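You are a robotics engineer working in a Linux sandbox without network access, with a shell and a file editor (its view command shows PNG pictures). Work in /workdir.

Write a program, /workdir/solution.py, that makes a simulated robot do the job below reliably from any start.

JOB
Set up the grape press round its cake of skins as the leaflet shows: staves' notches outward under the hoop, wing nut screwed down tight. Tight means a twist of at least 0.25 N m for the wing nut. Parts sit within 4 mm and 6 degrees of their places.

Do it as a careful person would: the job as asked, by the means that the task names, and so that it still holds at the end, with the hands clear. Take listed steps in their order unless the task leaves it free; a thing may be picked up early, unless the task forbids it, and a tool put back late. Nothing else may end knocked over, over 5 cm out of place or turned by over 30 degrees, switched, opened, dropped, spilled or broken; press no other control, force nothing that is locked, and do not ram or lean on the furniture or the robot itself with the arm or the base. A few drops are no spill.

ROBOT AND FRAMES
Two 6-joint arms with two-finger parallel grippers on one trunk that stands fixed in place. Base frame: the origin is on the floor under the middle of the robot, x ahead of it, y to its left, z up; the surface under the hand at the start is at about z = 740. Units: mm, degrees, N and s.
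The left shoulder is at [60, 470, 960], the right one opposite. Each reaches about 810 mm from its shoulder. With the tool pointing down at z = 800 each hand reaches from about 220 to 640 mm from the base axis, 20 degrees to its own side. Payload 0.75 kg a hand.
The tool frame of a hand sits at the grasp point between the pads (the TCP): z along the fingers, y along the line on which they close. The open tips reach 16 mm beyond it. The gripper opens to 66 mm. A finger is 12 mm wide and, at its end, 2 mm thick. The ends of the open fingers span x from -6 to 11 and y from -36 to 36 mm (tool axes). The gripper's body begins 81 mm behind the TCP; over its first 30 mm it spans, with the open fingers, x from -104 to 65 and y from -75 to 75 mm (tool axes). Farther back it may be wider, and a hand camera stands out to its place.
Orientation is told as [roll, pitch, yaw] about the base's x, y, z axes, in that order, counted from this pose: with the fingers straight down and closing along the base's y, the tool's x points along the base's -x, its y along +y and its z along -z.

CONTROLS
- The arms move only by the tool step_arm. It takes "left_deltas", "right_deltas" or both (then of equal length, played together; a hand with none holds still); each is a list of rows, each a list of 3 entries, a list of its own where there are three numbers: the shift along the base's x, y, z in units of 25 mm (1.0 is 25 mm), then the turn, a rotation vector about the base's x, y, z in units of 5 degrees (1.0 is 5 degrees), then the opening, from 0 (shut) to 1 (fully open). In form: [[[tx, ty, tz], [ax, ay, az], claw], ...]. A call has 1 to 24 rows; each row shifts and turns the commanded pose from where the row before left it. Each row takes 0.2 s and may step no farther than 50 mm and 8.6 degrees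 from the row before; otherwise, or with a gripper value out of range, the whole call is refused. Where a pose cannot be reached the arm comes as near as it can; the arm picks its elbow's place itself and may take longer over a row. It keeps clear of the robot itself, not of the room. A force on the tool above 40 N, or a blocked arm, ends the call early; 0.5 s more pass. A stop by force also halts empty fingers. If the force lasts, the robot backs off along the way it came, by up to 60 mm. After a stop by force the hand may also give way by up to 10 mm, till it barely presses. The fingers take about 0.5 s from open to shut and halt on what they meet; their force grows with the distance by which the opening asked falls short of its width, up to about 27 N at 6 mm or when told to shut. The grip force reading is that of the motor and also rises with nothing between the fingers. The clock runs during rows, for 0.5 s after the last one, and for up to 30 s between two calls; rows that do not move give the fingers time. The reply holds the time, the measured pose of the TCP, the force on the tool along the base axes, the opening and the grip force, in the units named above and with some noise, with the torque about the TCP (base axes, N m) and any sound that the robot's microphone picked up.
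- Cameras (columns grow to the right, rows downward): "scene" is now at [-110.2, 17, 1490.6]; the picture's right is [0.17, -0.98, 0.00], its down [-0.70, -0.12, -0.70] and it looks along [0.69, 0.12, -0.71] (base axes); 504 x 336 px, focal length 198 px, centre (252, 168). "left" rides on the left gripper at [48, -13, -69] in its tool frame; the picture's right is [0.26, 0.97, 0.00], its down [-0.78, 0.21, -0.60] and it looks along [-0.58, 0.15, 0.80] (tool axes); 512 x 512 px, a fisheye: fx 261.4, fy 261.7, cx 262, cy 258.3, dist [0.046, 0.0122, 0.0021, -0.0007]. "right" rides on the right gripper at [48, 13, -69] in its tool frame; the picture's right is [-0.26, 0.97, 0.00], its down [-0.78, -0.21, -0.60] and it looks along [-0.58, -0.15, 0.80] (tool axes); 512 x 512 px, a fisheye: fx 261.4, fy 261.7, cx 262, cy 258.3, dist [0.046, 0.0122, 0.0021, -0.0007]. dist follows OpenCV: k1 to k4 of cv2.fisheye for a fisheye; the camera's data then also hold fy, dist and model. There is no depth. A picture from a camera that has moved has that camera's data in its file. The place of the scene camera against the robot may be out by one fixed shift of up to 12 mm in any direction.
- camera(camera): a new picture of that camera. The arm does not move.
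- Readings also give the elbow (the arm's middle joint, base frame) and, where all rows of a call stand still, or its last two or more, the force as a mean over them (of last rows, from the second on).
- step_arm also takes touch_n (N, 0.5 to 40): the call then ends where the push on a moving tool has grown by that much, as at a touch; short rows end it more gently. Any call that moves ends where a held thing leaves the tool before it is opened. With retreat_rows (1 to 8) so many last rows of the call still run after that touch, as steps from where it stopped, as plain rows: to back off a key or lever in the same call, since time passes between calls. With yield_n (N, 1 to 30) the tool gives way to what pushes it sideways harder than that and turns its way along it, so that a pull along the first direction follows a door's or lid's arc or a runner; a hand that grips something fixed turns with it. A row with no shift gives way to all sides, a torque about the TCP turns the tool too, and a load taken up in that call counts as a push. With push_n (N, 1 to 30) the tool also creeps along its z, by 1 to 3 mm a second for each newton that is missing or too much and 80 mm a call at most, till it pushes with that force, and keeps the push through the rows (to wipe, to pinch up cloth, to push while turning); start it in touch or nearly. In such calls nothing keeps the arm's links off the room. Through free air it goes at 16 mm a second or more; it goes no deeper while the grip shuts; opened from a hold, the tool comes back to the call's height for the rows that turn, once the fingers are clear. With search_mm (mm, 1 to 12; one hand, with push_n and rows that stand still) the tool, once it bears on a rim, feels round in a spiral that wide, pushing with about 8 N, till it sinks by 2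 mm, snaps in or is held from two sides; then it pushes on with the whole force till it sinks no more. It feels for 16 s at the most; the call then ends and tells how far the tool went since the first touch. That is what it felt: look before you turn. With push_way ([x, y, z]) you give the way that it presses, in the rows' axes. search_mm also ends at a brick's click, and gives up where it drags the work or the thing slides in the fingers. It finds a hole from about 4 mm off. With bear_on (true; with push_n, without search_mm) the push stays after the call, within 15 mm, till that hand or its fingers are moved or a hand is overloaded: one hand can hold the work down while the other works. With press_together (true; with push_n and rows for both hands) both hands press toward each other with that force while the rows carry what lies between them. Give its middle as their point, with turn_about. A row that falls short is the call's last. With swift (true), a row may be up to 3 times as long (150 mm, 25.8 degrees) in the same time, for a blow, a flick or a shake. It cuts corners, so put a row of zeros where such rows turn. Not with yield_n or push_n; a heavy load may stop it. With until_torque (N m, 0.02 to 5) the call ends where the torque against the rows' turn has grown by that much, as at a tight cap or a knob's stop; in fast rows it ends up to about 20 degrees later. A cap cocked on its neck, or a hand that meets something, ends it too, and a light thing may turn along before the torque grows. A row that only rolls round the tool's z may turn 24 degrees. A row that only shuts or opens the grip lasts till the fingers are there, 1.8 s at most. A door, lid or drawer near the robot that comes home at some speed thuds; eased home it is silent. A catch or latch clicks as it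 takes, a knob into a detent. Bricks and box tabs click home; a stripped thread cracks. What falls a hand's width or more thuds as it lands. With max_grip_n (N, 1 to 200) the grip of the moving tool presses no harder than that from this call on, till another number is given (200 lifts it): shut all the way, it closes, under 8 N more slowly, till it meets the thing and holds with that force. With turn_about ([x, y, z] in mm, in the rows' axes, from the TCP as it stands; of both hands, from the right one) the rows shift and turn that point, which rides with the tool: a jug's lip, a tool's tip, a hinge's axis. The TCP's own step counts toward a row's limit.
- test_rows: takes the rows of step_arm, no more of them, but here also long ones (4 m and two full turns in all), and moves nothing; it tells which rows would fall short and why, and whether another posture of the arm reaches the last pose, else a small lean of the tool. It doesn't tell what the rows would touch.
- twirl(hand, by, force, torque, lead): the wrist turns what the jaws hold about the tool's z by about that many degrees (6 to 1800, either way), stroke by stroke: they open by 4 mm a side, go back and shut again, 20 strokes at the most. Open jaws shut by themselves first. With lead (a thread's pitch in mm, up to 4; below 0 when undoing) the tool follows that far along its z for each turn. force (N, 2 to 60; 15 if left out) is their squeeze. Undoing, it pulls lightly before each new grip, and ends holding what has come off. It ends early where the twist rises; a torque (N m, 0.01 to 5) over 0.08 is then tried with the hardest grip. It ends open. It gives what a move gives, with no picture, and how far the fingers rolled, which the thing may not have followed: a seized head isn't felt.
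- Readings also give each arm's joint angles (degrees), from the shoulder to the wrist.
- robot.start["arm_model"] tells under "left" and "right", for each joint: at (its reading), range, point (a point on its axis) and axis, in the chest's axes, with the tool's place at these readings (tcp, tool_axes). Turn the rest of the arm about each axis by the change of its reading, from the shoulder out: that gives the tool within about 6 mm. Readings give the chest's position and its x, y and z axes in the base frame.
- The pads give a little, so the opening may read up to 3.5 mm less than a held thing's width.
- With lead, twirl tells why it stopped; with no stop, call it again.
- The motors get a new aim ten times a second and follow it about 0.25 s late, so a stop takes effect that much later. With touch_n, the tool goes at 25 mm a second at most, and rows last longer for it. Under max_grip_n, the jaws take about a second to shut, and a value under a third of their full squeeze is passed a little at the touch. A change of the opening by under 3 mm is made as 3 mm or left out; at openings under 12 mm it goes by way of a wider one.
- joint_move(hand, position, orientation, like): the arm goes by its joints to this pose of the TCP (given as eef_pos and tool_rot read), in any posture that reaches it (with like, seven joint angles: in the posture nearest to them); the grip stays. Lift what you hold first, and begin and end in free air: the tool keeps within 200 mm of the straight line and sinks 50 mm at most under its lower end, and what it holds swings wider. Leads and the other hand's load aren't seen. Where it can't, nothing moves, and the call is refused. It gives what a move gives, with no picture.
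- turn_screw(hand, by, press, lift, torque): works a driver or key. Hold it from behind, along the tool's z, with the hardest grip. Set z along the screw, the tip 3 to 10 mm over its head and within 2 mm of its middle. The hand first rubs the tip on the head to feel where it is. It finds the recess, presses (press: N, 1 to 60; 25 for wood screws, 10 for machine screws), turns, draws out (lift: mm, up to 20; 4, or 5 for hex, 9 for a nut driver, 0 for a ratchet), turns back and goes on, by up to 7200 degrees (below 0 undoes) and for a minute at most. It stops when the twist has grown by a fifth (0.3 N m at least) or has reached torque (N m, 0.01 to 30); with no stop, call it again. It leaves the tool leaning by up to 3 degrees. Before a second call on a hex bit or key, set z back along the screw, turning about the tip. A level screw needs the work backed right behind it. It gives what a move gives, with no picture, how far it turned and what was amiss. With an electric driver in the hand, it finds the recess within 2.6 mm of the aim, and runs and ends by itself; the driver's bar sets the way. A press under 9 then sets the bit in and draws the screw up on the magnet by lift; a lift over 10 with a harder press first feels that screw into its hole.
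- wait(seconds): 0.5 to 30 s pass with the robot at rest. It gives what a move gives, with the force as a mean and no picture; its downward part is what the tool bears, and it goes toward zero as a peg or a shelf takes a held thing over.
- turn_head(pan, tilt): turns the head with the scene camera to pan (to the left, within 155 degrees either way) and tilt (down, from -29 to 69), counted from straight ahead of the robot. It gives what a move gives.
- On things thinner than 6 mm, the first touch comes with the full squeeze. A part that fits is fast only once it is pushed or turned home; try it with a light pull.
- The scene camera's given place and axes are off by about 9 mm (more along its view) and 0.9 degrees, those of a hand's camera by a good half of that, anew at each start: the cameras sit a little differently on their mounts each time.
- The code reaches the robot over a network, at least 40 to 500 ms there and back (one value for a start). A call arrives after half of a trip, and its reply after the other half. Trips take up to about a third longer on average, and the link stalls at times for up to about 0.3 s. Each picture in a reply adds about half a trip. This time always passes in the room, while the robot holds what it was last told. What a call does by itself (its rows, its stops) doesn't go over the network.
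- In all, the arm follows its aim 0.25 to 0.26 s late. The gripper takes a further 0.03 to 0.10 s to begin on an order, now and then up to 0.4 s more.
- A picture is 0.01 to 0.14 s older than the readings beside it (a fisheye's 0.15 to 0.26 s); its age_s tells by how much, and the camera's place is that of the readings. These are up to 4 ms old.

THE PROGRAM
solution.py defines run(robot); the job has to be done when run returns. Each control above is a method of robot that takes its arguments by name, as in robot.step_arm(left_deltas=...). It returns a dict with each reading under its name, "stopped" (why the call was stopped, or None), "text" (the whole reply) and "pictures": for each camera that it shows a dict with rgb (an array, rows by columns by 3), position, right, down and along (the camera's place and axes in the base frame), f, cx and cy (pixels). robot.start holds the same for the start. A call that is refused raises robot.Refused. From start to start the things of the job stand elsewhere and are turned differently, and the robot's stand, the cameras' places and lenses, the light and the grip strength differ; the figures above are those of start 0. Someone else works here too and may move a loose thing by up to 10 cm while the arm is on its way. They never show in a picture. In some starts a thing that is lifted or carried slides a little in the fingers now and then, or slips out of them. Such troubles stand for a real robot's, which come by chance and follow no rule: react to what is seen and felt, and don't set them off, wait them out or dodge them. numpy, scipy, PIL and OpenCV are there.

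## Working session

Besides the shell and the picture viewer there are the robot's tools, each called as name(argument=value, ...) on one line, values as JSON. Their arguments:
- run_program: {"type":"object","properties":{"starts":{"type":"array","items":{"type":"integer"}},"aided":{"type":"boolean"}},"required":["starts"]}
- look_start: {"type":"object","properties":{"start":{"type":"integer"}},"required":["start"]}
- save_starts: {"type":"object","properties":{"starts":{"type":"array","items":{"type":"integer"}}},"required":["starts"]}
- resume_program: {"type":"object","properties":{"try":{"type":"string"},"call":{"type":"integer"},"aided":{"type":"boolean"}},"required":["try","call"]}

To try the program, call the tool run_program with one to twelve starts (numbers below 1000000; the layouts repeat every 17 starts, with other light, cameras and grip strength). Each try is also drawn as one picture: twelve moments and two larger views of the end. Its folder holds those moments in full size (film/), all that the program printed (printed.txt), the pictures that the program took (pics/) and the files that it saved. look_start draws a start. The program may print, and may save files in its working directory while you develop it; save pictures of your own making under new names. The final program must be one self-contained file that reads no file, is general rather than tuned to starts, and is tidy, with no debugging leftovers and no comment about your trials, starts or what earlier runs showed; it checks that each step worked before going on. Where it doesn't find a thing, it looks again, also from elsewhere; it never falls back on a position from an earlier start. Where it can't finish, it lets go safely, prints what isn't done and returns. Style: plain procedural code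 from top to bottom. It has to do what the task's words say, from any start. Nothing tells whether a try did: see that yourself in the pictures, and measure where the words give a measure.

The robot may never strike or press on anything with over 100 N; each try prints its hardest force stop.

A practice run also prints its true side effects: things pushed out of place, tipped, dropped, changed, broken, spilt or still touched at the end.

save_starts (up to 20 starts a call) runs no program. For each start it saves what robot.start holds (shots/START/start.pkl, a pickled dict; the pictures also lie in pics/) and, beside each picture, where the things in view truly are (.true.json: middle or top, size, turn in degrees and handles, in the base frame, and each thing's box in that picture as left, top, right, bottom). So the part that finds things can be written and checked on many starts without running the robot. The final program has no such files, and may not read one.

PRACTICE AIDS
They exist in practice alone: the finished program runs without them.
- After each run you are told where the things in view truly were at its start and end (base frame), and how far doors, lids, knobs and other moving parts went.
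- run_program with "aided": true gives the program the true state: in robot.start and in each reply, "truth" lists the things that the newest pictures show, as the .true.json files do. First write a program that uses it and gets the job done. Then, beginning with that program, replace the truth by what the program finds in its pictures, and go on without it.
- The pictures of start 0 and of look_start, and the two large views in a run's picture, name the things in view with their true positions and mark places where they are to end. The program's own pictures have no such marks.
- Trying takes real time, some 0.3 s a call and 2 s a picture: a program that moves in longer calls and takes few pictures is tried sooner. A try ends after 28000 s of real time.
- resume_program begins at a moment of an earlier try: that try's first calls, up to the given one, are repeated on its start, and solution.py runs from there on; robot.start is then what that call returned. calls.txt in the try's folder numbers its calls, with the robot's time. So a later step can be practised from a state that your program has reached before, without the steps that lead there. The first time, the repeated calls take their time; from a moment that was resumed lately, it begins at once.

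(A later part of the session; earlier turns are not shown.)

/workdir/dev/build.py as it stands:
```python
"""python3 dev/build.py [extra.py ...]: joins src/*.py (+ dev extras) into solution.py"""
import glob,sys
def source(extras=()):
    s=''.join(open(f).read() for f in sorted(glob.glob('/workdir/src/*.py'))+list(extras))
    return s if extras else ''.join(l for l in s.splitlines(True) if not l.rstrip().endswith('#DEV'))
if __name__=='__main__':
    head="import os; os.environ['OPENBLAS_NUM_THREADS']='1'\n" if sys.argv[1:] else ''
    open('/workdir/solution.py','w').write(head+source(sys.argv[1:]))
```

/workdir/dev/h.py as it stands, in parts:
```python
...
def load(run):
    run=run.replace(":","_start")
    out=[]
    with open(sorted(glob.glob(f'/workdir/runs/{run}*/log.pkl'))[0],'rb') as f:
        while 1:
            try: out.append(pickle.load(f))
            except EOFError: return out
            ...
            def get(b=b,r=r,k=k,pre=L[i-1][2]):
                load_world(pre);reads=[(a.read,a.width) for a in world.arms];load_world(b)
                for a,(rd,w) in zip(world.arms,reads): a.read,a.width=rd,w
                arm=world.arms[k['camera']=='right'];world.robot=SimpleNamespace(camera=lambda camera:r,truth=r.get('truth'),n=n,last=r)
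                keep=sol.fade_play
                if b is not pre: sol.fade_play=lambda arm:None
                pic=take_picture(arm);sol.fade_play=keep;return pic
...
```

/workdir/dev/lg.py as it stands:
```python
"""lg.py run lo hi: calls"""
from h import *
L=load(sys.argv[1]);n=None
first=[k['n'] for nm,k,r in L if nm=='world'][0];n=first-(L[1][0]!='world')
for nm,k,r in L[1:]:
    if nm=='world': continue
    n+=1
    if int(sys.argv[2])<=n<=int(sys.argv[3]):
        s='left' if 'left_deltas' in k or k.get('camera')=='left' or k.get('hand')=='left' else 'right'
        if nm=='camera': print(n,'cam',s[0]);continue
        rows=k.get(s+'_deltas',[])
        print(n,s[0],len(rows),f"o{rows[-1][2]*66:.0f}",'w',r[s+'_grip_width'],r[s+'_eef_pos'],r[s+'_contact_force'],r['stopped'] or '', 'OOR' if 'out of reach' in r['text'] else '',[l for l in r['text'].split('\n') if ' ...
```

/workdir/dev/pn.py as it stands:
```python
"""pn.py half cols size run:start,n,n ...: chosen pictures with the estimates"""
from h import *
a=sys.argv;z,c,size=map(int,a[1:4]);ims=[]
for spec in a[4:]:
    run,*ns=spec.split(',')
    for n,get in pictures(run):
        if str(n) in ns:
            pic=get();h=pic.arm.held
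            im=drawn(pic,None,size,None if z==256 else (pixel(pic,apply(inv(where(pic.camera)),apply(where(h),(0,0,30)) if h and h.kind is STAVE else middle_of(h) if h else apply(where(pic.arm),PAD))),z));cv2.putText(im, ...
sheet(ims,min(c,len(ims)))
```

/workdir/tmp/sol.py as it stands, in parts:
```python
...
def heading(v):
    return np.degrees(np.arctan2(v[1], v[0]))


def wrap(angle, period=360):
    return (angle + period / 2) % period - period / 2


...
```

```bash
cd /workdir; cat src/c_filter.py | sed -n 60,163p; tail -22 runs/034_start59/out.txt | cut -c1-250
```

```text
def new_unknowns(spread):
    """Adds six unknowns to the filter and gives their place in it."""
    n = len(world.cov)
    world.cov = np.pad(world.cov, (0, 6))
    world.cov[n:, n:] = np.diag(np.square(spread))
    return slice(n, n + 6)


def new_thing(sort, frame, parent=None, spread=np.zeros(6)):
    return SimpleNamespace(at=new_unknowns(spread), kind=sort, frame=frame, parent=parent,
                           misses=0, sightings=0, visits=0, facing=0, failures=0)


def is_arm(thing):
    return hasattr(thing, "shoulder")


def true_joints(arm):
    return arm.read + arm.offsets + arm.play


def where(thing):
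    """The pose of an arm's tool, a camera or a part in the base frame."""
    if is_arm(thing):
        return tool_at(thing, true_joints(thing))
    return thing.frame if thing.parent is None else where(thing.parent) @ thing.frame


def middle_of(thing):
    return apply(where(thing), thing.kind.middle)


def adjoint(T):
    """Carries a small shift and turn from the frame T to the outer frame."""
    A = np.zeros((6, 6))
    A[:3, :3] = A[3:, 3:] = T[:3, :3]
    A[:3, 3:] = np.radians(np.cross(T[:3, 3], T[:3, :3].T).T)
    return A


def sway(thing):
    """How each unknown of the filter moves the thing, in the base frame."""
    G = np.zeros((6, len(world.cov)))
    if is_arm(thing):
        frames = joint_frames(thing, true_joints(thing))
        axes = [adjoint(F)[:, 3 + axis] for F, axis in zip(frames, (2, 1, 1, 2, 1, 2))]
        G[:, thing.at] = G[:, thing.play_at] = np.transpose(axes) * thing.signs
        return G
    G[:, thing.at] = adjoint(where(thing))
    return G if thing.parent is None else G + sway(thing.parent)


def sway_in_view(thing, camera):
    return adjoint(inv(where(thing))) @ (sway(thing) - sway(camera))


def upright_spread(sort, T, spread):
    """A covariance in the thing's frame from spreads along the base's axes."""
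    A = adjoint(inv(T) @ pose(apply(T, sort.middle)))
    return A @ np.diag(np.square(spread)) @ A.T


def doubt_of(thing, spread):
    return upright_spread(thing.kind, where(thing), spread)


def loosen(thing, spread):
    world.cov[thing.at, thing.at] += doubt_of(thing, spread)


def put(thing, T, parent, spread):
    """Forgets where the thing was: it is now at about T and goes with the parent."""
    thing.parent, thing.misses = parent, 0
    thing.frame = T if parent is None else inv(where(parent)) @ T
    world.cov[thing.at] = world.cov[:, thing.at] = 0
    loosen(thing, spread)


def absorb(thing, camera, fit, finest=0.14):
    """Updates the filter with the fit of a thing to a picture, trusting it no finer than given."""
    damping = inv(np.eye(6) + finest ** 2 * fit.weight)
    weight, pull = damping @ fit.weight, damping @ fit.pull
    G = sway_in_view(thing, camera)
    PG = world.cov @ G.T
    gain = PG @ inv(np.eye(6) + weight @ G @ PG)
    change = gain @ (weight @ gap(inv(where(thing)) @ where(camera) @ fit.view) + pull)
    world.cov -= gain @ weight @ PG.T
    world.cov = (world.cov + world.cov.T) / 2
    for arm in world.arms:
        arm.offsets = arm.offsets + change[arm.at]
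        arm.play = arm.play + change[arm.play_at]
    for each in world.things + [arm.camera for arm in world.arms]:
        each.frame = each.frame @ nudge(change[each.at])


def fade_play(arm):
    """The part of the joints' errors that goes with the posture fades as the arm moves."""
    keep = 0.97 * np.exp(-norm(arm.read - arm.read_at_picture) / 50)
    arm.read_at_picture = arm.read
    arm.play = keep * arm.play
    world.cov[arm.play_at] *= keep
    world.cov[:, arm.play_at] *= keep
    world.cov[arm.play_at, arm.play_at] += (1 - keep ** 2) * np.diag(PLAY_SPREAD ** 2)
[683 1292s]   seated? [ 0.1 -0.  -0.2  0.   0.4  0.4] ('true-base', array([ -2., -27., 120.]), -91.0, 0, 'est', array([ -1.5, -27.5, 118.7]))
[683 1292s] checkpoint block0
[683 1292s] block right 24 lean 30.0 turn 0 cost 3.4  [ 607.4 -359.5  751.8]
[700 1314s]   pick True 23.0 [ 0.3  0.5 -1.8 -0.5 -0.6 -0.6]
[706 1327s]   aligned [ 0.3  0.1 13.3 -0.1  0.3 -0.3] [0.7 1.8 0.4] [ 1.7  0.5 -3.4 -0.3  1.2 -0.1]
[708 1330s]   lower -1 [-0.1 -0.   2. ] [-0.3  0.3  1.9 -0.3 -0.1 -0.1] [-0.2 -0.1  5.5]
[711 1334s]   seated? [ 2.5 -0.7  0.5 -0.6 -0.7 -0.9] ('true-base', array([ 22.,   2., 148.]), -92.0, 0, 'est', array([ 22.1,   1.5, 147.8]))
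[711 1334s] checkpoint block1
[711 1334s] block right 24 lean 10.0 turn 0 cost 4.3  [ 478.8 -450.3  752.3]
[725 1354s]   pick True 23.0 [-0.5 -0.8 -0.1 -1.4 -0.2 -0.6]
[745 1380s]   aligned [15.6 -6.4  8.1  0.3 -0.1 -1.3] [-2.5 -8.6  8.2] [  6.2  -0.7   0.3   0.7 -29.1  -0.5]
[747 1384s]   lower -1 [11.9 -3.8  7.2] [14.6 -5.8  8.3  0.7  0.2 -1.1] [ -3.3 -12.8  19.3]
[772 1412s]   aligned [ 18.2 -11.2   7.5   0.1  -0.5  -0.2] [ 5.7 -6.4  3.2] [  6.6  -0.6  -1.1   0.7 -28.5  -0.7]
[774 1416s]   lower -1 [  9.5 -10.6   5.9] [ 16.8 -10.5   5.8   1.    1.5  -0.8] [  1.9 -10.4  15.6]
[798 1450s]   aligned [ 43.5 -22.6   5.4   0.9   1.6  -1.4] [ 3.9  7.8 -0.9] [  8.7  -0.5   0.7  -0.2 -40.6  -1. ]
[801 1459s]   lower -1 [ 43.7 -26.2  -9. ] [ 43.9 -28.4  -6.7  -1.1   4.9  -0.1] [3.2 5.9 2.9]
[818 1487s]   aligned [ 74.9 -39.6  -4.7  -0.5   1.1   0.5] [ -4.1 -10.4  -3.6] [ 11.6  -0.7   2.1  -2.9 -56.   -0.5]
[822 1502s]   lower -1 [ 77.  -42.1 -14.7] [ 74.2 -41.1  -9.5   0.1   5.6   0.4] [-0.8 -6.3 -3.3]
[824 1510s] FAILED block
Not done: the blocks, the plate, starting the nut, tightening the nut, keeping the blocks even
[826 1548s] base [419.   7.] 1.0 est[ 2.5 -3.8] 62/1 62/0 62/1 60/1 60/0 61/1 61/0 62/2 hoop(2.0,-2.0,115,0,0) board(10.5,-28.2,120,14,0) block(4.0,59.9,143,16,12) board(-0.5,28.0,120,6,0)
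[826 1548s] real 2410 cpu 479
```

```bash
cd /workdir; cat dev/h.py | head -60; cat dev/tp.py; sed -n 60,67p runs/034_start51/out.txt | cut -c1-250; for s in 52 53 61 62 66; do echo $s; grep -E "leans" runs/034_start$s/out.txt | cut -c1-220; done
```

```text
"""offline harness: from h import *; sol = the solution's namespace"""
import os; os.environ['OPENBLAS_NUM_THREADS']='1'
import sys,pickle,time,glob; sys.path.insert(0,'/workdir/dev')
import build
open(f'/workdir/tmp/sol{os.getpid()}','w').write(build.source(['/workdir/dev/rec.py']));os.replace(f'/workdir/tmp/sol{os.getpid()}','/workdir/tmp/sol.py');sys.path.insert(0,'/workdir/tmp')
from sol import *
import sol
cv2.setNumThreads(1)
def load(run):
    run=run.replace(":","_start")
    out=[]
    with open(sorted(glob.glob(f'/workdir/runs/{run}*/log.pkl'))[0],'rb') as f:
        while 1:
            try: out.append(pickle.load(f))
            except EOFError: return out
def drawn(pic,things=None,size=512,box=None):
    im=(255*(pic.smooth[:,:,::-1]/255.)**0.65).astype('u1')
    c,h=(np.array([256,256.]),256) if box is None else box
    s=size/(2*h);M=np.array([[s,0,size/2-s*c[0]],[0,s,size/2-s*c[1]]]);im=cv2.warpAffine(im,M,(size,size),flags=cv2.INTER_CUBIC if s>1 else cv2.INTER_AREA)
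    for t in world.things if things is None else things:
        T=where(t);r=outline(pic,t.kind.solids,inv(where(pic.camera))@T,occluders(pic,t.kind,T,[t]),4 if s<2 else 2.5)
        for u in r.uv@M[:,:2].T+M[:,2]: cv2.circle(im,(int(round(u[0])),int(round(u[1]))),0 if s<3 else 1,(0,255,0),-1)
    return im[::-1,::-1].copy()
def sheet(ims,c,name='/workdir/tmp/a.png'):
    ims=list(ims)
    while len(ims)%c: ims.append(ims[0]*0)
    cv2.imwrite(name,np.vstack([np.hstack(ims[i:i+c]) for i in range(0,len(ims),c)]))
def pictures(run,after=True):
    """yields (call number, pic) with the world as it was just after (or before) that picture was used"""
    L=load(run)
    for i,(name,k,r) in enumerate(L):
        if name=='camera' and L[i-1][0]=='world':
            n=L[i-1][1]['n']+1;b=L[i+1][2] if after and i+1<len(L) and L[i+1][2] else L[i-1][2]
            def get(b=b,r=r,k=k,pre=L[i-1][2]):
                load_world(pre);reads=[(a.read,a.width) for a in world.arms];load_world(b)
                for a,(rd,w) in zip(world.arms,reads): a.read,a.width=rd,w
                arm=world.arms[k['camera']=='right'];world.robot=SimpleNamespace(camera=lambda camera:r,truth=r.get('truth'),n=n,last=r)
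                keep=sol.fade_play
                if b is not pre: sol.fade_play=lambda arm:None
                pic=take_picture(arm);sol.fade_play=keep;return pic
            yield n,get
"""tp.py run lo hi: true press state whenever it changes"""
from h import *
L=load(sys.argv[1]);n=None;last=None
for name,k,r in L:
    if name=='world': n=k['n'];load_world(r) if r else 0;continue
    if n is None or not r.get('truth') or not int(sys.argv[2])<=n+1<=int(sys.argv[3]) or not hasattr(world,'base'): continue
    world.robot=SimpleNamespace(truth=r['truth']);s=true_press();t=' '.join(x for x in s.split(']')[-1].split() if '(' in x)
    if t!=last: print(n+1,name,s.split(' est')[0],t)
    last=t
[451 909s] checkpoint hoop0
[451 909s] hoop right 4.8 lean 30.0 turn 180 cost 2.4  [ 330.9 -248.   748.9]
[468 934s]   pick True 4.0 [-0.8 -0.4 -2.1 -0.7 -0.2  0.4]
[476 950s]   aligned [-0.4  1.  30.2  0.2  0.2  0.2] [ 5.9  7.6 -5.3] [-0.8 -0.5 -2.1 -0.9 -0.1  0.4]
[478 956s]   fed [-1.2 -0.4  2.8 -0.2 -0.1  0.1]
[483 960s]   sunk 4.1 [0. 1. 0.] [0.6 0.4 0.6 0.3 0.1 0.1] [-5.4 -5.7 -2.1] [-0.8 -0.6 -1.9 -1.3  0.   0.6]
[486 964s]   seated? [ 0.5 -0.8  1.4  0.2  0.3  0.1] ('true-base', array([  0.,  -1., 115.]), -100.0, 0, 'est', array([  0.9,   0.2, 116.4]))
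[498 999s]   leans 0 [ 0.2  0.1  0.1  1.7  0.8 -0.2  1.7  3.6] -0.0/0 -0.8/0 -0.0/0 0.0/0 -0.0/0 0.2/0 -0.0/0 2.1/2
52
[358 808s]   leans 0 [ 0.1  1.9  0.3  0.3  0.3  0.2  0.1 -0.1] 0.2/0 -0.0/0 0.9/0 -0.0/0 -0.6/0 -0.0/0 -0.6/0 -0.0/0
[407 896s]   leans 0 [ 0.9  0.1  0.  -1.8  0.1  0.4  0.6  4.2] 0.9/0 -0.0/0 0.1/0 -1.0/1 -0.6/0 -0.0/0 0.2/0 2.0/2
[420 919s]   leans 0 [ 0.4  0.1  0.5  2.5  0.7  0.6  0.5 -2.3] 0.2/0 -0.0/0 0.9/0 1.0/1 -0.6/0 -0.0/0 0.2/0 -0.0/0
[436 950s]   leans 0 [ 0.7  1.1  0.6  1.5 -0.1  0.2  0.3  3.5] 0.2/0 -0.0/0 0.1/0 -0.0/0 -0.6/0 -0.0/0 0.2/0 1.0/2
[452 979s]   leans 0 [ 0.5  0.7  1.   5.3 -0.3 -0.7  0.9  0.4] 0.2/0 -0.0/0 0.9/0 1.0/1 -0.6/0 -0.0/0 0.2/0 -0.0/0
[468 1005s]   leans 0 [ 0.4  0.4  0.3 -0.2 -0.2  0.2 -0.1  2.8] 0.2/0 -0.0/0 0.9/0 -0.0/0 -0.6/0 -0.0/0 0.2/0 1.0/2
[482 1032s]   leans 0 [ 0.6  0.3  0.5  2.   1.   0.2  0.1 -0. ] 0.2/0 -0.0/0 0.9/0 1.0/2 0.1/0 -0.0/0 0.2/0 -0.0/0
[496 1060s]   leans 0 [0.8 0.3 0.4 1.9 0.1 0.2 0.3 0.4] 0.9/0 -0.0/0 0.9/0 1.0/1 -0.6/0 -0.0/0 0.2/0 -0.0/0
[514 1088s]   leans 0 [ 1.   0.5  0.6 -1.3  0.   0.1  0.6  0.2] 0.9/0 -0.0/0 0.9/0 -1.0/1 -0.6/0 -0.0/0 0.2/0 2.0/2
53
[516 1115s]   leans 0 [ 0.7  0.4  0.  -0.3 -0.2  0.3  0.3  0.5] -0.7/0 -0.2/0 -0.1/0 0.8/0 1.5/0 0.9/0 0.8/0 -0.1/0
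[557 1200s]   leans 0 [ 2.2 -0.2  0.6  1.1  1.7  2.1  0.7  0.1] 0.0/1 -0.2/0 -0.1/0 0.8/1 1.5/1 1.9/1 0.0/0 -1.1/0
[577 1235s]   leans 0 [ 0.4 -0.7  0.7  2.3  3.8  3.   0.4 -0.6] -0.7/0 -1.2/1 -0.1/0 0.8/1 2.9/2 1.9/2 0.0/0 -1.1/0
[598 1272s]   leans 0 [3.  1.6 0.6 0.8 0.7 0.8 0.5 0.1] 0.7/2 0.8/1 -0.1/0 0.8/0 1.5/0 0.9/0 0.0/0 -1.1/0
[620 1313s]   leans 0 [ 1.6 -0.1  0.6  0.9  2.2  3.   0.  -0.2] 0.0/1 -0.2/0 -0.1/0 0.8/1 1.5/1 1.9/1 0.0/0 -1.1/0
[636 1343s]   leans 0 [ 2.8  1.4  0.5  1.   1.2  0.2 -0.1 -0. ] 0.0/1 -0.2/0 -0.1/0 0.8/0 1.5/1 0.9/0 0.0/0 -1.1/0
[657 1381s]   leans 0 [ 1.1  0.1  0.5  1.7  2.6  1.6  0.  -0.7] 0.0/1 -0.2/0 -0.1/0 0.8/1 1.5/1 0.9/1 0.0/0 -1.1/0
[675 1415s]   leans 0 [ 1.8  0.4  0.3  1.1  1.7  1.   0.2 -3.8] 0.0/1 -0.2/0 -0.1/0 0.8/1 1.5/1 0.9/1 0.0/0 -1.1/0
[692 1449s]   leans 0 [ 0.5 -0.6  0.2  1.7  2.7  1.8 -0.  -4.1] -0.7/0 -0.2/0 -0.1/0 0.8/1 1.5/2 0.9/1 0.0/0 -1.1/0
[708 1484s]   leans 2 [ 4.4  3.4  0.8  1.6 -0.4 -0.8  0.2  0.9] 0.7/2 -0.2/1 -0.1/0 0.8/0 0.7/0 0.9/0 0.0/0 -0.1/0
61
[407 990s]   leans 0 [ 0.4 -0.1 -0.4  0.1  0.2  0.4  0.3  0.8] -0.0/0 -0.8/0 -0.6/0 0.2/0 0.8/0 0.2/0 -0.0/0 0.0/0
[445 1074s]   leans 0 [ 0.3  0.4 -0.2 -1.8  0.4  0.1  2.3  3.7] -0.0/0 -0.8/0 -0.6/0 -0.8/1 0.8/0 0.2/0 1.4/2 2.0/2
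[463 1113s]   leans 0 [ 0.5 -0.2  0.  -0.3  1.7  0.1  2.1  0.4] -0.0/0 -0.8/0 -0.6/0 0.2/0 0.8/0 0.2/0 1.4/1 0.0/0
[484 1154s]   leans 0 [ 0.6  1.6  3.1  4.8  0.3  0.2 -1.1  0.4] -0.0/0 0.2/1 0.8/2 1.2/1 0.8/0 0.2/0 -0.0/1 0.0/0
[506 1192s]   leans 0 [0.1 3.6 4.5 0.4 0.5 0.6 0.7 1.5] -0.0/0 0.2/1 0.8/1 0.2/0 0.8/0 0.2/0 -0.0/0 1.0/1
[525 1228s]   leans 0 [ 0.4  1.2  1.1 -0.3  0.   0.4  0.5  1.7] -0.0/0 0.2/0 -0.0/1 0.2/0 0.8/0 0.2/0 0.8/0 1.0/1
[543 1265s]   leans 0 [0.4 0.9 1.  3.3 0.1 0.1 0.1 0.8] -0.0/0 0.2/1 0.8/1 0.2/0 0.8/0 0.2/0 -0.0/0 0.0/0
[561 1294s]   leans 0 [ 2.9 -0.   0.9  0.5  1.   1.1 -2.4  3.4] -0.0/0 0.2/1 -0.0/1 0.2/0 0.8/0 0.2/0 -0.0/0 0.0/0
[576 1320s]   leans 0 [ 0.8  0.6  0.7 -0.4  0.2 -0.   0.   0.5] -0.0/0 0.2/1 0.8/1 0.2/0 0.8/0 0.2/0 -0.0/0 0.0/0
62
[424 849s]   leans 0 [ 0.3  0.4  1.5  0.4  0.1 -0.2 -0.1  0.1] 0.2/0 0.0/0 0.2/0 0.0/0 0.2/0 0.0/0 0.2/0 0.0/0
[465 926s]   leans 0 [4.4 0.2 0.5 0.1 0.6 0.2 1.  1.1] 1.6/2 0.0/0 0.2/0 0.0/0 0.2/0 0.0/0 0.2/0 0.0/0
[483 958s]   leans 0 [0.3 0.3 0.5 3.3 3.8 2.5 0.8 0.6] 0.2/0 0.0/0 0.2/0 1.0/1 1.6/3 1.0/2 0.2/0 0.0/0
[501 990s]   leans 0 [3.1 0.1 0.6 0.3 0.3 0.6 0.9 0.5] 1.6/2 0.0/0 0.2/0 0.0/0 0.2/0 0.0/0 0.2/0 0.0/0
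[522 1026s]   leans 0 [0.5 0.3 0.6 1.2 2.8 2.2 0.7 0.4] 0.2/0 0.0/0 0.2/0 0.0/1 1.6/2 1.0/1 0.2/0 0.0/0
[538 1058s]   leans 0 [ 2.9 -0.3  1.1 -1.2 -0.3  3.8  1.1  0.7] 1.6/2 0.0/0 0.2/0 0.0/0 0.2/0 0.0/0 0.2/0 0.0/0
[558 1093s]   leans 0 [3.3 0.3 0.4 0.  0.  0.1 0.4 0.6] 1.6/2 0.0/0 0.2/0 0.0/0 0.2/0 0.0/0 0.2/0 0.0/0
[574 1120s]   leans 0 [1.2 0.4 0.5 0.3 1.6 1.2 0.3 0.4] 0.2/0 0.0/0 0.2/0 0.0/0 0.2/1 1.0/1 0.2/0 0.0/0
[596 1157s]   leans 0 [2.  1.7 1.9 0.  0.3 1.  0.7 0.2] 1.6/1 0.0/0 0.2/0 0.0/0 0.2/0 0.0/0 0.2/0 0.0/0
[616 1195s]   leans 0 [-1.   0.5  0.8  1.4  2.7  2.1  0.7  0.4] -1.2/1 0.0/0 0.2/0 0.0/1 1.6/2 1.0/1 0.2/0 0.0/0
66
[309 764s]   leans 0 [ 0.7 -0.   0.2  0.2  0.2  0.2  0.4  0.4] 0.2/0 0.0/0 0.2/0 0.0/0 0.2/0 -0.0/0 0.2/0 0.0/0
[353 862s]   leans 0 [ 4.2  0.3  0.2 -0.1 -2.6 -1.9  0.9  0.9] 1.6/2 0.0/0 0.2/0 0.0/0 -0.5/0 0.0/0 0.2/0 0.0/0
[368 896s]   leans 0 [ 0.6  0.4 -0.1  0.2  2.   0.3  0.1  0.5] -0.5/0 0.0/0 0.2/0 1.0/0 1.6/2 1.0/0 0.2/0 0.0/0
[389 939s]   leans 0 [ 4.6  1.3  0.9 -0.1  0.3  1.2  0.8  5.2] 0.9/2 0.0/0 0.2/0 0.0/0 0.2/0 0.0/0 0.2/0 0.0/0
[411 984s]   leans 0 [ 3.4  0.3 -0.1 -0.4 -0.1 -0.4 -0.2  0.3] 0.9/2 0.0/0 0.2/0 0.0/0 0.2/0 0.0/0 0.2/0 0.0/0
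[425 1010s]   leans 0 [ 0.5  0.3 -0.2  0.3  2.3  0.2  0.3  0.6] 0.2/0 0.0/0 0.2/0 1.0/0 1.6/1 1.0/0 0.2/0 0.0/0
[444 1051s]   leans 0 [ 3.8  1.9  1.6  3.8 -1.4 -1.2  1.1  2.2] 0.2/1 0.0/0 0.2/0 0.0/0 0.2/0 0.0/0 0.2/0 0.0/0
[464 1093s]   leans 0 [0.3 1.  0.5 1.7 3.  0.5 0.7 0.3] 0.2/0 0.0/0 0.2/0 1.0/0 1.6/1 0.0/0 0.2/0 0.0/0
[486 1137s]   leans 0 [ 1.4  2.6 -0.   0.3  0.3  1.3  0.8  5.6] 0.2/1 0.0/0 0.2/0 0.0/0 0.2/0 0.0/0 0.2/0 0.0/0
[504 1174s]   leans 0 [ 2.1  0.5  0.2  0.4 -0.3 -0.4  0.3  0.1] 0.2/1 0.0/0 0.2/0 0.0/0 0.2/0 0.0/0 0.2/0 0.0/0
```

```bash
cd /workdir/dev; cat > ../tmp/t4.py <<'E'
import sys; sys.path.insert(0,'/workdir/dev')
from h import *
for s in (51,52,53,57,60,61,62,63,64,66):
    L=load(f'034:{s}')
    T=[r['truth'] for name,k,r in L if name!='world' and r.get('truth') and sum('oak' in t['name'] for t in r['truth'])==8]
    T=T[-1]
    b=[t for t in T if t['name']=='press base'][0];c=np.array(b['centre'][:2])
    print(s,b['yaw'],[(round(heading(np.array(t['centre'][:2])-c)),round(wrap(t['yaw']-heading(np.array(t['centre'][:2])-c))),t['tilt']) for t in T if 'oak' in t['name']])
print([t for t in T if 'oak' in t['name']][0])
E
python3 ../tmp/t4.py
```

```text
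51 -100.0 [(-99, -1, 0), (171, -1, 0), (-10, 0, 0), (-55, 0, 0), (125, 0, 0), (35, 0, 0), (-145, 0, 0), (81, -1, 0)]
52 -88.0 [(48, -1, 0), (2, 0, 0), (-43, 0, 0), (137, -1, 0), (92, 0, 0), (-134, 1, 0), (-88, 0, 0), (-179, 1, 0)]
53 -94.0 [(-95, 1, 0), (176, 0, 0), (131, 0, 0), (86, 0, 0), (-5, 1, 0), (40, 1, 0), (-140, 1, 2), (-50, 1, 0)]
57 -92.0 [(132, 1, 0), (-137, -1, 0), (177, 1, 0), (-93, 1, 0), (43, 0, 0), (-48, 1, 0), (-2, 0, 0), (88, 0, 0)]
60 -90.0 [(0, 0, 0), (91, -1, 0), (135, 0, 0), (-179, -1, 0), (45, 0, 0), (-90, 0, 0), (-45, 1, 0), (-134, -1, 0)]
61 -170.0 [(-171, 0, 0), (-35, -1, 0), (99, 1, 0), (145, 0, 0), (9, 0, 0), (-125, 0, 0), (-81, 0, 0), (54, 1, 0)]
62 -90.0 [(45, 0, 0), (-44, -1, 0), (1, -1, 0), (179, 1, 0), (-136, 1, 0), (134, 1, 0), (90, 0, 0), (-90, 0, 0)]
63 -96.0 [(-6, 0, 0), (-97, 1, 0), (-142, 0, 0), (-51, 0, 0), (174, 0, 1), (39, 0, 0), (128, 1, 0), (84, 0, 0)]
64 -1.0 [(-46, 0, 0), (-1, 0, 0), (-136, 0, 0), (179, 0, 0), (134, 0, 0), (-91, 0, 0), (45, -1, 0), (89, 0, 0)]
66 -90.0 [(135, 0, 0), (-136, 1, 0), (-46, 0, 0), (45, 0, 0), (90, 0, 1), (-90, -1, 0), (180, 0, 0), (0, 0, 0)]
{'name': 'oak stave', 'centre': [377.0, 6.0, 817.0], 'size': [12.0, 38.0, 102.0], 'yaw': 135.0, 'tilt': 0, 'foot_top_z': [766.0, 868.0]}
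```

```bash
cd /workdir/dev; python3 lg.py 034:51 499 512 | cut -c1-200; python3 tp.py 034:51 484 640 | cut -c1-120; python3 pn.py 130 3 400 034:51,504,506,508,526,528,529 2>&1 | tail -3
```

```text
499 r 3 o44 w 43.8 [531.7, -89.8, 919.1] [-3.8, -3.1, 0.3]   
500 r 14 o44 w 43.8 [425.0, 17.6, 910.0] [0.4, -0.6, 0.4]   
501 r 3 o44 w 43.8 [424.9, 17.5, 909.7] [-0.8, -0.7, 0.8]   
502 cam r
503 r 3 o44 w 43.8 [425.2, 17.1, 885.1] [-2.6, -2.5, 0.3]   
504 r 2 o44 w 43.8 [425.3, 17.5, 888.9] [0.2, 1.9, -3.4]   
505 cam r
506 r 2 o44 w 43.8 [425.3, 18.1, 881.6] [1.7, 1.2, 1.8]   
507 r 2 o44 w 43.8 [425.9, 18.8, 878.1] [-1.4, -2.9, 1.2]   
508 r 2 o44 w 43.8 [425.6, 17.5, 878.1] [5.1, 6.0, -2.8]   
509 r 9 o44 w 43.8 [419.4, 19.4, 879.0] [2.7, 2.3, -2.0]   
510 r 3 o44 w 43.8 [422.6, 20.5, 878.1] [-3.6, -4.1, 0.5]   
511 r 5 o44 w 43.8 [424.2, 21.3, 908.3] [0.3, 1.9, -2.2]   
512 r 11 o44 w 43.8 [498.6, -57.9, 932.1] [-4.9, -1.9, 0.0]   
484 step_arm base [498.   1.] -100.0 hoop(0.2,-1.0,115,0,0)
509 step_arm base [498.   1.] -100.0 hoop(-3.0,-0.5,115,0,0)
530 step_arm base [498.   1.] -100.0 hoop(0.2,-1.0,115,0,0)
545 step_arm base [498.   1.] -100.0 hoop(-2.0,-0.3,115,0,0)
558 step_arm base [498.   1.] -100.0 hoop(0.2,-1.0,115,0,0)
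559 step_arm base [498.   1.] -100.0 hoop(1.2,-0.8,115,0,0)
576 step_arm base [498.   1.] -100.0 hoop(-3.0,-0.5,115,0,0)
596 step_arm base [498.   1.] -100.0 hoop(0.2,-1.0,115,0,0)
610 step_arm base [498.   1.] -100.0 hoop(-2.0,-0.3,115,0,0)
627 step_arm base [498.   1.] -100.0 hoop(-1.0,-0.2,115,0,0)
628 step_arm base [498.   1.] -100.0 hoop(0.2,-1.0,115,0,0)
    while len(ims)%c: ims.append(ims[0]*0)
          ~~~~~~~~^~
ZeroDivisionError: integer modulo by zero
```

```bash
cd /workdir; awk -F'[][ ]' '$2>=835 && $2<=985' runs/034_start61/out.txt | cut -c1-170; echo; awk -F'[][ ]' '$2>=860 && $2<=945' runs/034_start62/out.txt | cut -c1-170
```

```text
[835 1821s]   lower -1 [ 0.2 -0.3  6.2] [ 0.2 -0.5  6.3 -0.3  0.8  0.2] [2.5 2.9 1. ]
[859 1851s]   aligned [ 0.6  0.4 49.3  0.2 -0.4  0.5] [ 3.6  4.8 -3. ] [ 0.6 -0.2  0.2 -0.8  1.3 -0.9]
[861 1855s]   lower 37 [ 0.4  0.8 39.3] [ 0.5  0.7 39.2 -0.2  0.   0.2] [1.1 0.8 0. ]
[863 1860s]   lower 18 [-0.3 -0.3 23.7] [-0.3 -0.5 23.3 -0.3  0.4  0.8] [2.2 2.5 0.2]
[865 1865s]   lower -1 [-0.7 -0.1  6.2] [-0.2 -0.3  6.5  0.1  0.8  0.1] [2.1 2.7 1.2]
[867 1870s]   aligned [-0.7  0.1 50.1  0.1 -0.2  0.5] [-0.4 -0.2 -5.4] [ 0.5 -0.3  0.3 -1.9  2.  -2.1]
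[869 1874s]   lower 37 [-0.1  1.1 38.2] [-0.4  1.  38.1  0.   0.3  0.3] [ 0.4  0.4 -0.3]
[871 1878s]   lower 18 [-0.8 -0.3 25.3] [-0.4 -0.2 25.4 -0.2  0.9  0.4] [2.8 3.2 0.5]
[875 1885s]   aligned [-0.4 -0.  49.6  0.2  0.2  0. ] [ 5.   7.2 -2.6] [ 0.5 -0.3  0.3 -2.   1.9 -2.3]
[877 1889s]   lower 37 [ 0.4  1.2 40.7] [ 0.5  0.8 40.6 -0.1  0.1  0.2] [ 0.   0.9 -1. ]
[879 1894s]   lower 18 [-0.7 -0.  25.5] [-0.5 -0.1 25.7 -0.2  0.9  0.3] [2.4 3.1 0.5]
[892 1910s]   aligned [-0.3  0.5 49.   0.   0.1  0. ] [-0.9 -1.2 -1.9] [ 0.4 -0.4  0.3 -2.5  1.9 -2.9]
[894 1914s]   lower 37 [ 0.5  0.8 39. ] [ 0.2  0.7 39.2  0.1  0.4  0.2] [-0.5 -0.6  0.2]
[896 1919s]   lower 18 [-1.3  0.2 25.9] [-1.   0.1 25.9  0.1  1.4  0.4] [4.5 3.7 1.5]
[905 1930s]   aligned [-0.4  0.1 50.8 -0.   0.1  0. ] [ 6.5  7.4 -3. ] [ 0.4 -0.4  0.4 -2.8  1.8 -3.3]
[907 1934s]   lower 37 [ 0.2 -0.3 40.4] [ 0.3 -0.8 40.   0.   0.2  0.4] [0.8 0.7 0. ]
[909 1939s]   lower 18 [-1.3  0.4 25.5] [-1.2  0.2 25.1  0.2  1.3  0.2] [2.4 3.1 0.8]
[914 1946s]   aligned [ 0.1  0.2 50.1  0.1 -0.1  0.1] [-2.5 -4.  -2.7] [ 0.5 -0.4  0.4 -3.   1.4 -3.5]
[916 1950s]   lower 37 [ 0.3 -0.9 40.9] [ 0.2 -1.2 40.7  0.2  0.3  0. ] [ 0.7  0.4 -0.8]
[918 1955s]   lower 18 [-1.4  0.3 27.6] [-1.4  0.2 27.8 -0.4  2.  -0.6] [4.  3.8 1. ]
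[926 1965s]   aligned [ 0.2  0.1 49.7  0.2 -0.1 -0. ] [-4.7 -6.  -2.3] [ 0.7 -0.3  0.4 -2.8 -0.5 -3.5]
[928 1969s]   lower 37 [ 0.2 -0.7 39.8] [-0.1 -0.7 40.  -0.1  0.2 -0.1] [0.2 1.6 0.8]
[930 1974s]   lower 18 [-1.5  0.5 25.4] [-1.8  0.3 24.9 -0.1  1.9  0. ] [4.9 6.2 1.8]
[937 1994s]   before release [-0.1  0.1  0.5  0.2 -0.  -0.2] [-3.  -3.6  0. ]
[940 1998s]   set down True [323. -60.]
[940 1998s] pressure plate left 34 lean 30.0 turn 210 cost 2.7  [324.1 -59.3 750. ]
[956 2029s]   pick True 33.2 [-0.4  0.2 -0.1 -0.3 -0.2 -0.9]
[961 2037s]   aligned [ 0.3  0.5 48.9 -0.2 -0.4  0. ] [-0.7  0.6 -5.1] [-0.4  0.1 -0.1 -0.7 -0.1 -1.6]
[963 2041s]   lower 37 [-0.2 -0.8 37.8] [ 0.2 -0.5 37.7 -0.  -0.   0.7] [ 0.9 -0.9  0.6]
[965 2046s]   lower 18 [-0.  -0.5 17.3] [ 0.4 -0.6 17.1 -0.  -0.1  0.3] [ 0.6 -2.1 -0.7]
[967 2050s]   lower -1 [-0.4 -0.3  0.6] [-0.1 -0.4  0.9 -0.1  0.   0.5] [ 0.7 -0.4  3.8]
[970 2056s]   seated? [-0.2 -0.5  0.9  0.  -0.3  0.5] ('true-base', array([  0.,   0., 170.]), -178.0, 0, 'est', array([  0.2,  -0.2, 170.2]))
[978 2077s]   blocks [0.5 1.9 1.1] [-1.3  0.6  0.3] block(-21.5,-1.3,148,0,0) block(20.4,0.5,148,0,0)
[978 2077s] checkpoint nut0
[978 2077s] wing nut left 32.2 lean 30.0 turn 0 cost 2.1  [543.3 269.  756.2]

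[868 1630s]   pick True 31.5 [-0.4  0.  -1.  -0.1 -0.2 -0.4]
[885 1650s]   aligned [ 0.1 -0.2 15.3 -0.3 -0.2 -0.3] [ 2.  -3.1 -3.2] [-0.2 -0.  -1.3 -0.3 -0.  -0.4]
[887 1654s]   pressed [-0.4  0.   4.  -0.1  0.2  0.1] [ 0.6 -1.2  1.1] [-0.2 -0.  -1.3 -0.3 -0.1 -0.4]
[891 1658s]   aligned [-0.1 -0.1 14.7  0.1 -0.   0. ] [ 6.3 -9.3 -1.1] [-0.2 -0.  -1.3 -0.4 -0.2 -0.4]
[893 1662s]   pressed [-0.2 -0.8  3.9 -0.1  0.1  0.2] [ 0.6 -1.9  0.3] [-0.2 -0.  -1.3 -0.3 -0.1 -0.4]
[898 1668s]   aligned [-0.   0.1 14.5  0.   0.  -0. ] [ 3.5 -6.1 -2. ] [-0.2  0.  -1.3 -0.4 -0.2 -0.4]
[900 1671s]   pressed [-1.3 -0.1  3.8  0.1  0.2  0.1] [ 0.5 -1.4  0.1] [-0.2 -0.  -1.3 -0.3 -0.1 -0.4]
[905 1677s]   aligned [-0.   0.  14.1  0.2  0.2  0.1] [ 3.3 -5.9 -2.3] [-0.2  0.  -1.3 -0.3 -0.2 -0.4]
[907 1680s]   pressed [ 0.3 -0.1  3.9  0.1  0.3  0.1] [ 1.4 -2.1  0.6] [-0.2 -0.  -1.3 -0.3 -0.  -0.4]
[916 1690s]   aligned [-0.5  0.2 13.4  0.2 -0.1 -0. ] [ 5.  -9.2 -1.1] [-0.3  0.  -1.2 -0.4 -0.2 -0.4]
[918 1694s]   pressed [ 0.  -0.1  1.8  0.1  0.3  0.1] [ 1.8 -3.9  1.2] [-0.3  0.  -1.2 -0.3 -0.2 -0.4]
[921 1698s]   seated? [-0.9 -0.1 -0.7 -0.6  0.3  3.7] ('true-base', array([  0.,   0., 209.]), 124.0, 0, 'est', array([  0.4,  -0.4, 209.3]))
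```

```bash
cd /workdir; for s in 51 53 62 64; do echo == $s; grep -E "entry|^\[[0-9]+ [0-9]+s\] stave" runs/034_start$s/out.txt | cut -c1-190 | awk '/felt (9|[1-9][0-9])\./{if(p)print p;p="";print;n=1;next} /\] stave/{p=$0;next} n{if(p)print p;p="";print;n=0}'; done
```

```text
== 51
[191 463s] stave left 7 lean 35.0 turn 15 cost 5.4  [560.2 164.6 791. ]
[219 516s]   entry -1 1 [-3.   5.2 14.2] [-4.4 -0.1 15. ] [-1.8 -4.9 15.9] [ 2.2 -1.6  5.5] felt 15.9 True [-1.9 -2.4 16.4]
[228 531s]   entry -1 0.6 [-1.7  5.7 15.7] [-3.1 -0.6 16.1] [-1.2 -5.2 16.9] [-0.9  1.2  8.9] felt 16.9 True [-1.9 -1.8 16.7]
[240 551s]   entry -1 1 [-0.4  3.8 15.4] [-2.3 -1.1 16.2] [-1.4 -5.8 17.2] [-1.3  2.2  8.6] felt 17.2 True [-1.4 -2.3 16.8]
[254 571s]   entry -1 0.6 [-3.   3.2 17.4] [-4.5 -2.2 18.7] [-2.  -6.3 19.3] [-1.   1.8  7.5] felt 19.3 True [-2.4 -1.7 18. ]
[265 591s] stave left 7 lean 45.0 turn 0 cost 3.1  [592.8 328.9 790.9]
[293 632s]   entry -1 1 [-0.9  4.4 12.3] [-0.9  0.2  8.7] [ 0.5 -1.2  6. ] [-0.1  0.2  1. ] felt 0.5 True [-0.4  2.1  0.9]
[366 760s] stave left 7 lean 35.0 turn 0 cost 2.4  [513.7 175.7 791.8]
[398 817s]   entry 1 1 [ 0.8 -4.  14.9] [-1.6  5.  16.5] [ 1.6  6.5 16.4] [ 3.7 -5.5  1.4] felt 16.4 True [ 1.1  6.3 16.4]
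[409 835s]   entry 1 0.6 [-0.6 -3.  13.9] [-0.4  2.  11.2] [0.4 2.4 6.9] [ 5.8 -7.5 -1.4] felt 1.4 True [0.3 0.1 0.9]
== 53
[216 508s] stave left 7 lean 20.0 turn 0 cost 3.0  [532.9 266.4 790.9]
[243 559s]   entry 1 1 [-3.8 -6.4 12. ] [-1.9  1.8 10.4] [-2.8  4.3 14. ] [-4.9  5.3  6.9] felt 12.0 True [-3.  11.8 13.1]
[255 578s]   entry 1 0.6 [-2.5 -7.6 14.1] [-3.4 -5.9 13.7] [-3.  -3.9 16.2] [-3.6  6.2  8.5] felt 16.2 True [-1.6 -5.  16.2]
[266 598s]   entry 1 1 [-2.4 -6.7 12.5] [-2.3 -0.9 11. ] [-3.3  3.6 14.7] [-6.   5.3  9.7] felt 14.7 True [-1.7  1.6 16.6]
[279 619s]   entry 1 0.6 [ -2.3 -10.   14.9] [-3.1 -9.4 14.8] [-3.9 -5.6 16.6] [-5.   6.1 10.6] felt 16.6 True [-2.  -1.4 17.1]
[297 648s] stave right 7 lean 35.0 turn 0 cost 2.7  [273.9 119.8 790.9]
[326 702s]   entry -1 1 [-0.1  4.4 12.8] [ 0.2 -0.5  8.5] [ 0.3 -2.8 10. ] [ 2.9  5.2 -1.8] felt 4.2 True [-0.2  0.1  3.4]
== 62
[117 304s] stave left 7 lean 40.0 turn 0 cost 3.1  [415.5 339.2 790.9]
[144 357s]   entry -1 1 [-2.4  4.5 15.3] [-3.  -2.7 16.1] [-2.  -6.5 17.3] [ 3.6 -6.2  4.4] felt 17.3 True [-2.2 -2.8 17.2]
[157 377s]   entry -1 0.6 [ 0.2  4.7 14.7] [-1.5 -2.4 16.1] [ 0.5 -2.   8.3] [ 4.8 -7.1 -1.6] felt 6.4 True [-0.   0.2  6.1]
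[283 600s] stave left 7 lean 35.0 turn 0 cost 4.3  [585.1 173.2 790.9]
[309 644s]   entry -1 1 [-1.   7.5 12.4] [-1.4 -0.1 11.3] [ 0.2 -1.4 13.9] [-4.  10.2  0.3] felt 15.2 True [ 0.9  0.1 14.9]
[318 659s]   entry -1 0.6 [-0.6  7.5 13.8] [-1.3  1.  11.4] [-0.1  1.2 15.1] [-3.7  9.4  0.1] felt 15.1 True [ 0.4  0.6 14.9]
[330 678s]   entry -1 1 [-1.   6.3 12.1] [-1.3  0.9 10.9] [ 1.4 -0.1 14.5] [-4.7  9.1  0.4] felt 14.5 True [ 0.9  0.6 14.7]
[340 696s]   entry -1 0.6 [-0.2  8.8 14. ] [-1.   1.1 12.5] [-0.   0.2 12.3] [-4.5  8.6  0.4] felt 10.7 True [ 0.2 -0.2 12.6]
[353 720s] stave right 7 lean 40.0 turn 0 cost 2.8  [ 296.8 -150.1  790.9]
[381 769s]   entry -1 1 [-1.2  7.5 10.9] [-0.8  1.4  9.6] [ 0.3 -0.1  6.8] [-2.2 -3.3  1.1] felt 2.0 True [-0.  -1.6  2.4]
== 64
[80 227s] stave left 7 lean 40.0 turn 0 cost 3.4  [505.2 184.6 791.1]
[106 279s]   entry -1 0.6 [-2.2  1.6 15.9] [-3.1 -4.7 17.1] [-2.  -6.9 18. ] [ 4.6 -6.6  4.3] felt 18.0 True [-2.5 -2.6 17.2]
[116 296s]   entry 1 1 [-0.6 -6.9 12.6] [-0.5  1.  11.8] [-0.2 -2.  15.7] [-4.9  6.   1.4] felt 15.7 True [-0.3 -5.3 15.9]
[129 316s]   entry -1 0.6 [-0.3  3.7 14.1] [-0.3 -2.   9.5] [ 0.9 -1.5  5.5] [ 6.5 -9.5 -0.6] felt 0.9 True [0.4 0.4 0.6]
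[132 320s] stave right 7 lean 30.0 turn 0 cost 3.6  [329.9  25.3 791.3]
[160 375s]   entry 1 1 [-0.2 -3.6 11.2] [-0.1  1.3  8.8] [ 0.2  5.7 15. ] [ 4.3  3.7 -2.7] felt 15.0 True [-0.3  1.  15.9]
[174 394s]   entry 1 0.6 [-0.8 -3.5 13.3] [ 0.1  3.9 12.3] [ 0.4  4.2 14.9] [5.  3.7 1. ] felt 14.9 True [ 0.1 -9.  15.5]
[186 417s] stave right 7 lean 30.0 turn 0 cost 3.7  [459.2  37.4 791.1]
[215 470s]   entry 1 1 [-0.1 -4.7 11.7] [0.2 0.1 7.3] [0.8 2.4 9.4] [ 4.6  2.5 -1.4] felt 3.3 True [ 0.2 -0.6  4.2]
[296 615s] stave left 38 lean 40.0 turn 0 cost 6.2  [537.8 309.5 791.3]
[325 663s]   entry 1 1 [-1.4 -7.2 13. ] [-2.3 -2.  13.8] [-2.3 -0.  15. ] [-3.8  5.8  3.6] felt 15.0 True [-0.8 -0.4 15. ]
[335 682s]   entry 1 0.6 [-1.8 -8.8 13.7] [-2.5 -1.7 14. ] [-2.4 -0.4 13.7] [-0.7  2.6  3.3] felt 12.0 True [ 1.  -0.3 12.2]
[348 704s]   entry 1 1 [-0.5 -6.  11.8] [-0.8 -2.4 10.9] [-1.3 -0.3 11.6] [-3.2  4.9  2.8] felt 6.2 True [ 1.2 -0.1  6.1]
[351 708s] stave left 7 lean 45.0 turn 0 cost 4.8  [600.  263.4 791.1]
[378 756s]   entry -1 1 [-1.3  7.7 11.7] [-2.2  1.  11.7] [ 0.5 -0.6 13.7] [-3.7  6.7  4.5] felt 14.6 True [ 1.   0.5 15.2]
[387 772s]   entry -1 0.6 [-1.4  7.9 14. ] [-2.9  0.2 11.7] [-1.1 -0.6 14.4] [-2.1  6.7  1.7] felt 14.4 True [-0.3  0.9 14.5]
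[399 792s]   entry 1 0.6 [-0.7 -3.  13.7] [ 0.5  4.1 15.8] [-1.3  4.  10.1] [  5.5 -10.8  -1.6] felt 1.2 True [-0.6  0.1  0.7]
```

```bash
cd /workdir; awk -F'[][ ]' '$2>=480 && $2<=660' runs/034_start63/out.txt | cut -c1-170; cd dev; python3 ev.py 034:63 | cut -c1-200 | tail -20; sed -n 28,58p ../src/c_filter.py; cat ../src/a_poses.py | sed -n 1,20p
```

```text
[483 1126s]   pick False 28.7 
[486 1132s] stave left 7 lean 0.0 turn 0 cost 10.2 stop [316.3 268.6 790.3]
[501 1169s]   pick True 5.8 [ 0.1 -0.1  0.4 -0.3 -0.   0.4]
[508 1190s]   before release [-0.2  0.4 -1.   0.   0.1 -0.1] [-3.4  2.4 -0.5]
[511 1193s]   set down False [317. 240.]
[515 1206s] stave left 7 lean 25.0 turn 0 cost 4.8  [318.2 242.2 791. ]
[529 1223s]   pick True 5.8 [-0.   0.2 -0.4 -0.1  0.1  0.5]
[540 1249s]   entry 1 1 [-0.5 -4.7 12.4] [-0.7 -0.2 10.5] [-0.   0.9  2.4] [ 4.8 -8.8 -1.3] felt -0.0 True [-0.5  1.5 -0.3]
[543 1252s]   seated? [-0.2  0.8  0.2  0.6  0.2 -0.2] ('true-base', array([-48., -37.,  77.]), -143.0, 0, 'est', array([-48.1, -37.6,  77.2]))
[543 1252s] checkpoint stave7
[543 1252s] stave NO PLAN [array([ 739.5, -364.1,  745. ])]
[552 1276s] stave NO PLAN [array([ 741.2, -369.7,  743.7])]
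[574 1340s] stave left 7 lean 40.0 turn 15 cost 7.9  [627.3  61.9 790.5]
[592 1364s]   pick False 28.9 
[592 1364s] stave left 7 lean 40.0 turn 15 cost 9.6  [627.5  62.3 790.1]
[596 1369s]   pick False 36.9 
[596 1369s] stave left 7 lean 40.0 turn 0 cost 9.5  [632.   63.4 790. ]
[611 1386s]   pick True 5.8 [-0.1  0.5 -0.4 -0.   0.4  0. ]
[623 1410s]   entry 1 1 [-2.3 -6.3 11.9] [-2.5 -1.1 11.6] [0.7 1.5 8.7] [ 2.1 -3.2  3.1] felt 4.6 True [-0.7  1.2  5.4]
[626 1415s]   seated? [-0.5  1.3  0.1  0.7  0.1 -1. ] ('true-base', array([-60.,   8.,  77.]), 172.0, 0, 'est', array([-60.4,   6.3,  77.1]))
[636 1443s]   leans 0 [ 0.4  0.4  0.2  0.  -0.2 -0.3  0.3  0.1] 0.4/0 0.5/0 0.4/0 -0.5/0 -0.4/0 -0.5/0 0.2/0 0.5/0
[636 1443s] checkpoint hoop0
[636 1443s] hoop right 4.8 lean 25.0 turn 0 cost 1.9  [ 366.6 -255.8  749. ]
[652 1470s]   pick True 4.1 [ 0.4 -0.5 -0.5 -0.5  0.4  0.4]
[659 1485s]   aligned [ 0.  -0.3 29.   0.4 -0.   0.1] [ 0.6  0.4 -1.4] [ 0.5 -0.5 -0.9 -1.   0.2  0.3]
034:63
  253:stave [342, 58, 798]>[339, 56, 791] t0 l59
  870:base [461, -22, 840]>[459, -16, 840] t0 r139
  870:stave [522, -30, 817]>[519, -22, 817] t1 r184
  870:stave [455, -82, 817]>[452, -77, 817] t0 r180
  870:stave [413, -59, 820]>[411, -55, 817] t0 r170
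  870:stave [498, -70, 817]>[497, -63, 817] t0 r186
  870:stave [401, -14, 817]>[399, -10, 817] t1 r160
  870:stave [510, 14, 819]>[506, 22, 817] t1 r175
  870:stave [424, 26, 820]>[421, 32, 817] t0 r158
  870:stave [469, 39, 817]>[465, 45, 817] t0 r164
  870:board [456, -48, 861]>[454, -43, 860] t0 r128
  870:board [464, 3, 861]>[461, 9, 860] t0 r118
  870:block [483, -25, 888]>[481, -18, 888] t0 r104
  951:nut [459, -16, 948]>[459, -16, 948] t0 r17

def joints_for(arm, T):
    """The joint angles, elbow up, for one tool pose or an array of them."""
    x, y, z = np.moveaxis(wrist_of(arm, T), -1, 0)
    upper, crook = norm(UPPER_ARM), np.arctan2(UPPER_ARM[0], UPPER_ARM[2])
    cosine = (x * x + y * y + z * z - upper ** 2 - FOREARM ** 2) / (2 * upper * FOREARM)
    bend = np.arccos(np.clip(cosine, -1, 1))
    swivel = np.arctan2(y, x)
    lift = np.arctan2(np.hypot(x, y), z) - crook - np.arctan2(
        FOREARM * np.sin(bend), upper + FOREARM * np.cos(bend))
    c, s = np.cos(swivel), np.sin(swivel)
    C, S = np.cos(lift + bend + crook), np.sin(lift + bend + crook)
    forearm = np.stack([np.stack(row, -1) for row in (
        (c * C, s * C, -S), (-s, c, 0 * c), (c * S, s * S, C))], -2)
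    M = forearm @ T[..., :3, :3]
    return arm.signs * np.degrees(np.stack([
        swivel, lift, bend + crook, np.arctan2(M[..., 1, 2], M[..., 0, 2]),
        np.arccos(np.clip(M[..., 2, 2], -1, 1)), np.arctan2(M[..., 2, 1], -M[..., 2, 0])], -1))


def reachable(arm, T, reach=REACH):
    q = joints_for(arm, T) - arm.offsets
    within = ((q > JOINT_LOW) & (q < JOINT_HIGH)).all(-1)
    return within & (norm(wrist_of(arm, T), axis=-1) < reach)


# ------------------------------------------------------------------ what is where

OFFSET_SPREAD = np.array([2.0, 2.0, 3.0, 3.5, 3.5, 3.0])
PLAY_SPREAD = np.array([0.15, 0.25, 0.3, 0.4, 0.4, 0.4])
MOUNT_SPREAD = np.array([3.5, 3.5, 5.0, 0.35, 0.35, 0.35])
"""Sets up the grape press: staves, hoop, boards, blocks, plate and wing nut.

The hand cameras find the parts by fitting their shapes to the pictures. One
Kalman filter keeps the parts' places together with the errors of the arms'
joints and of the cameras' mounts. Units are mm, degrees and N.
"""
import itertools
from types import SimpleNamespace

import cv2
import numpy as np
from numpy.linalg import inv, norm, solve

TABLE = 740.0
TABLE_AREA = (170, 950, -720, 720)
UP = np.array([0.0, 0.0, 1.0])
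world = SimpleNamespace()


# ------------------------------------------------------------------ poses
```

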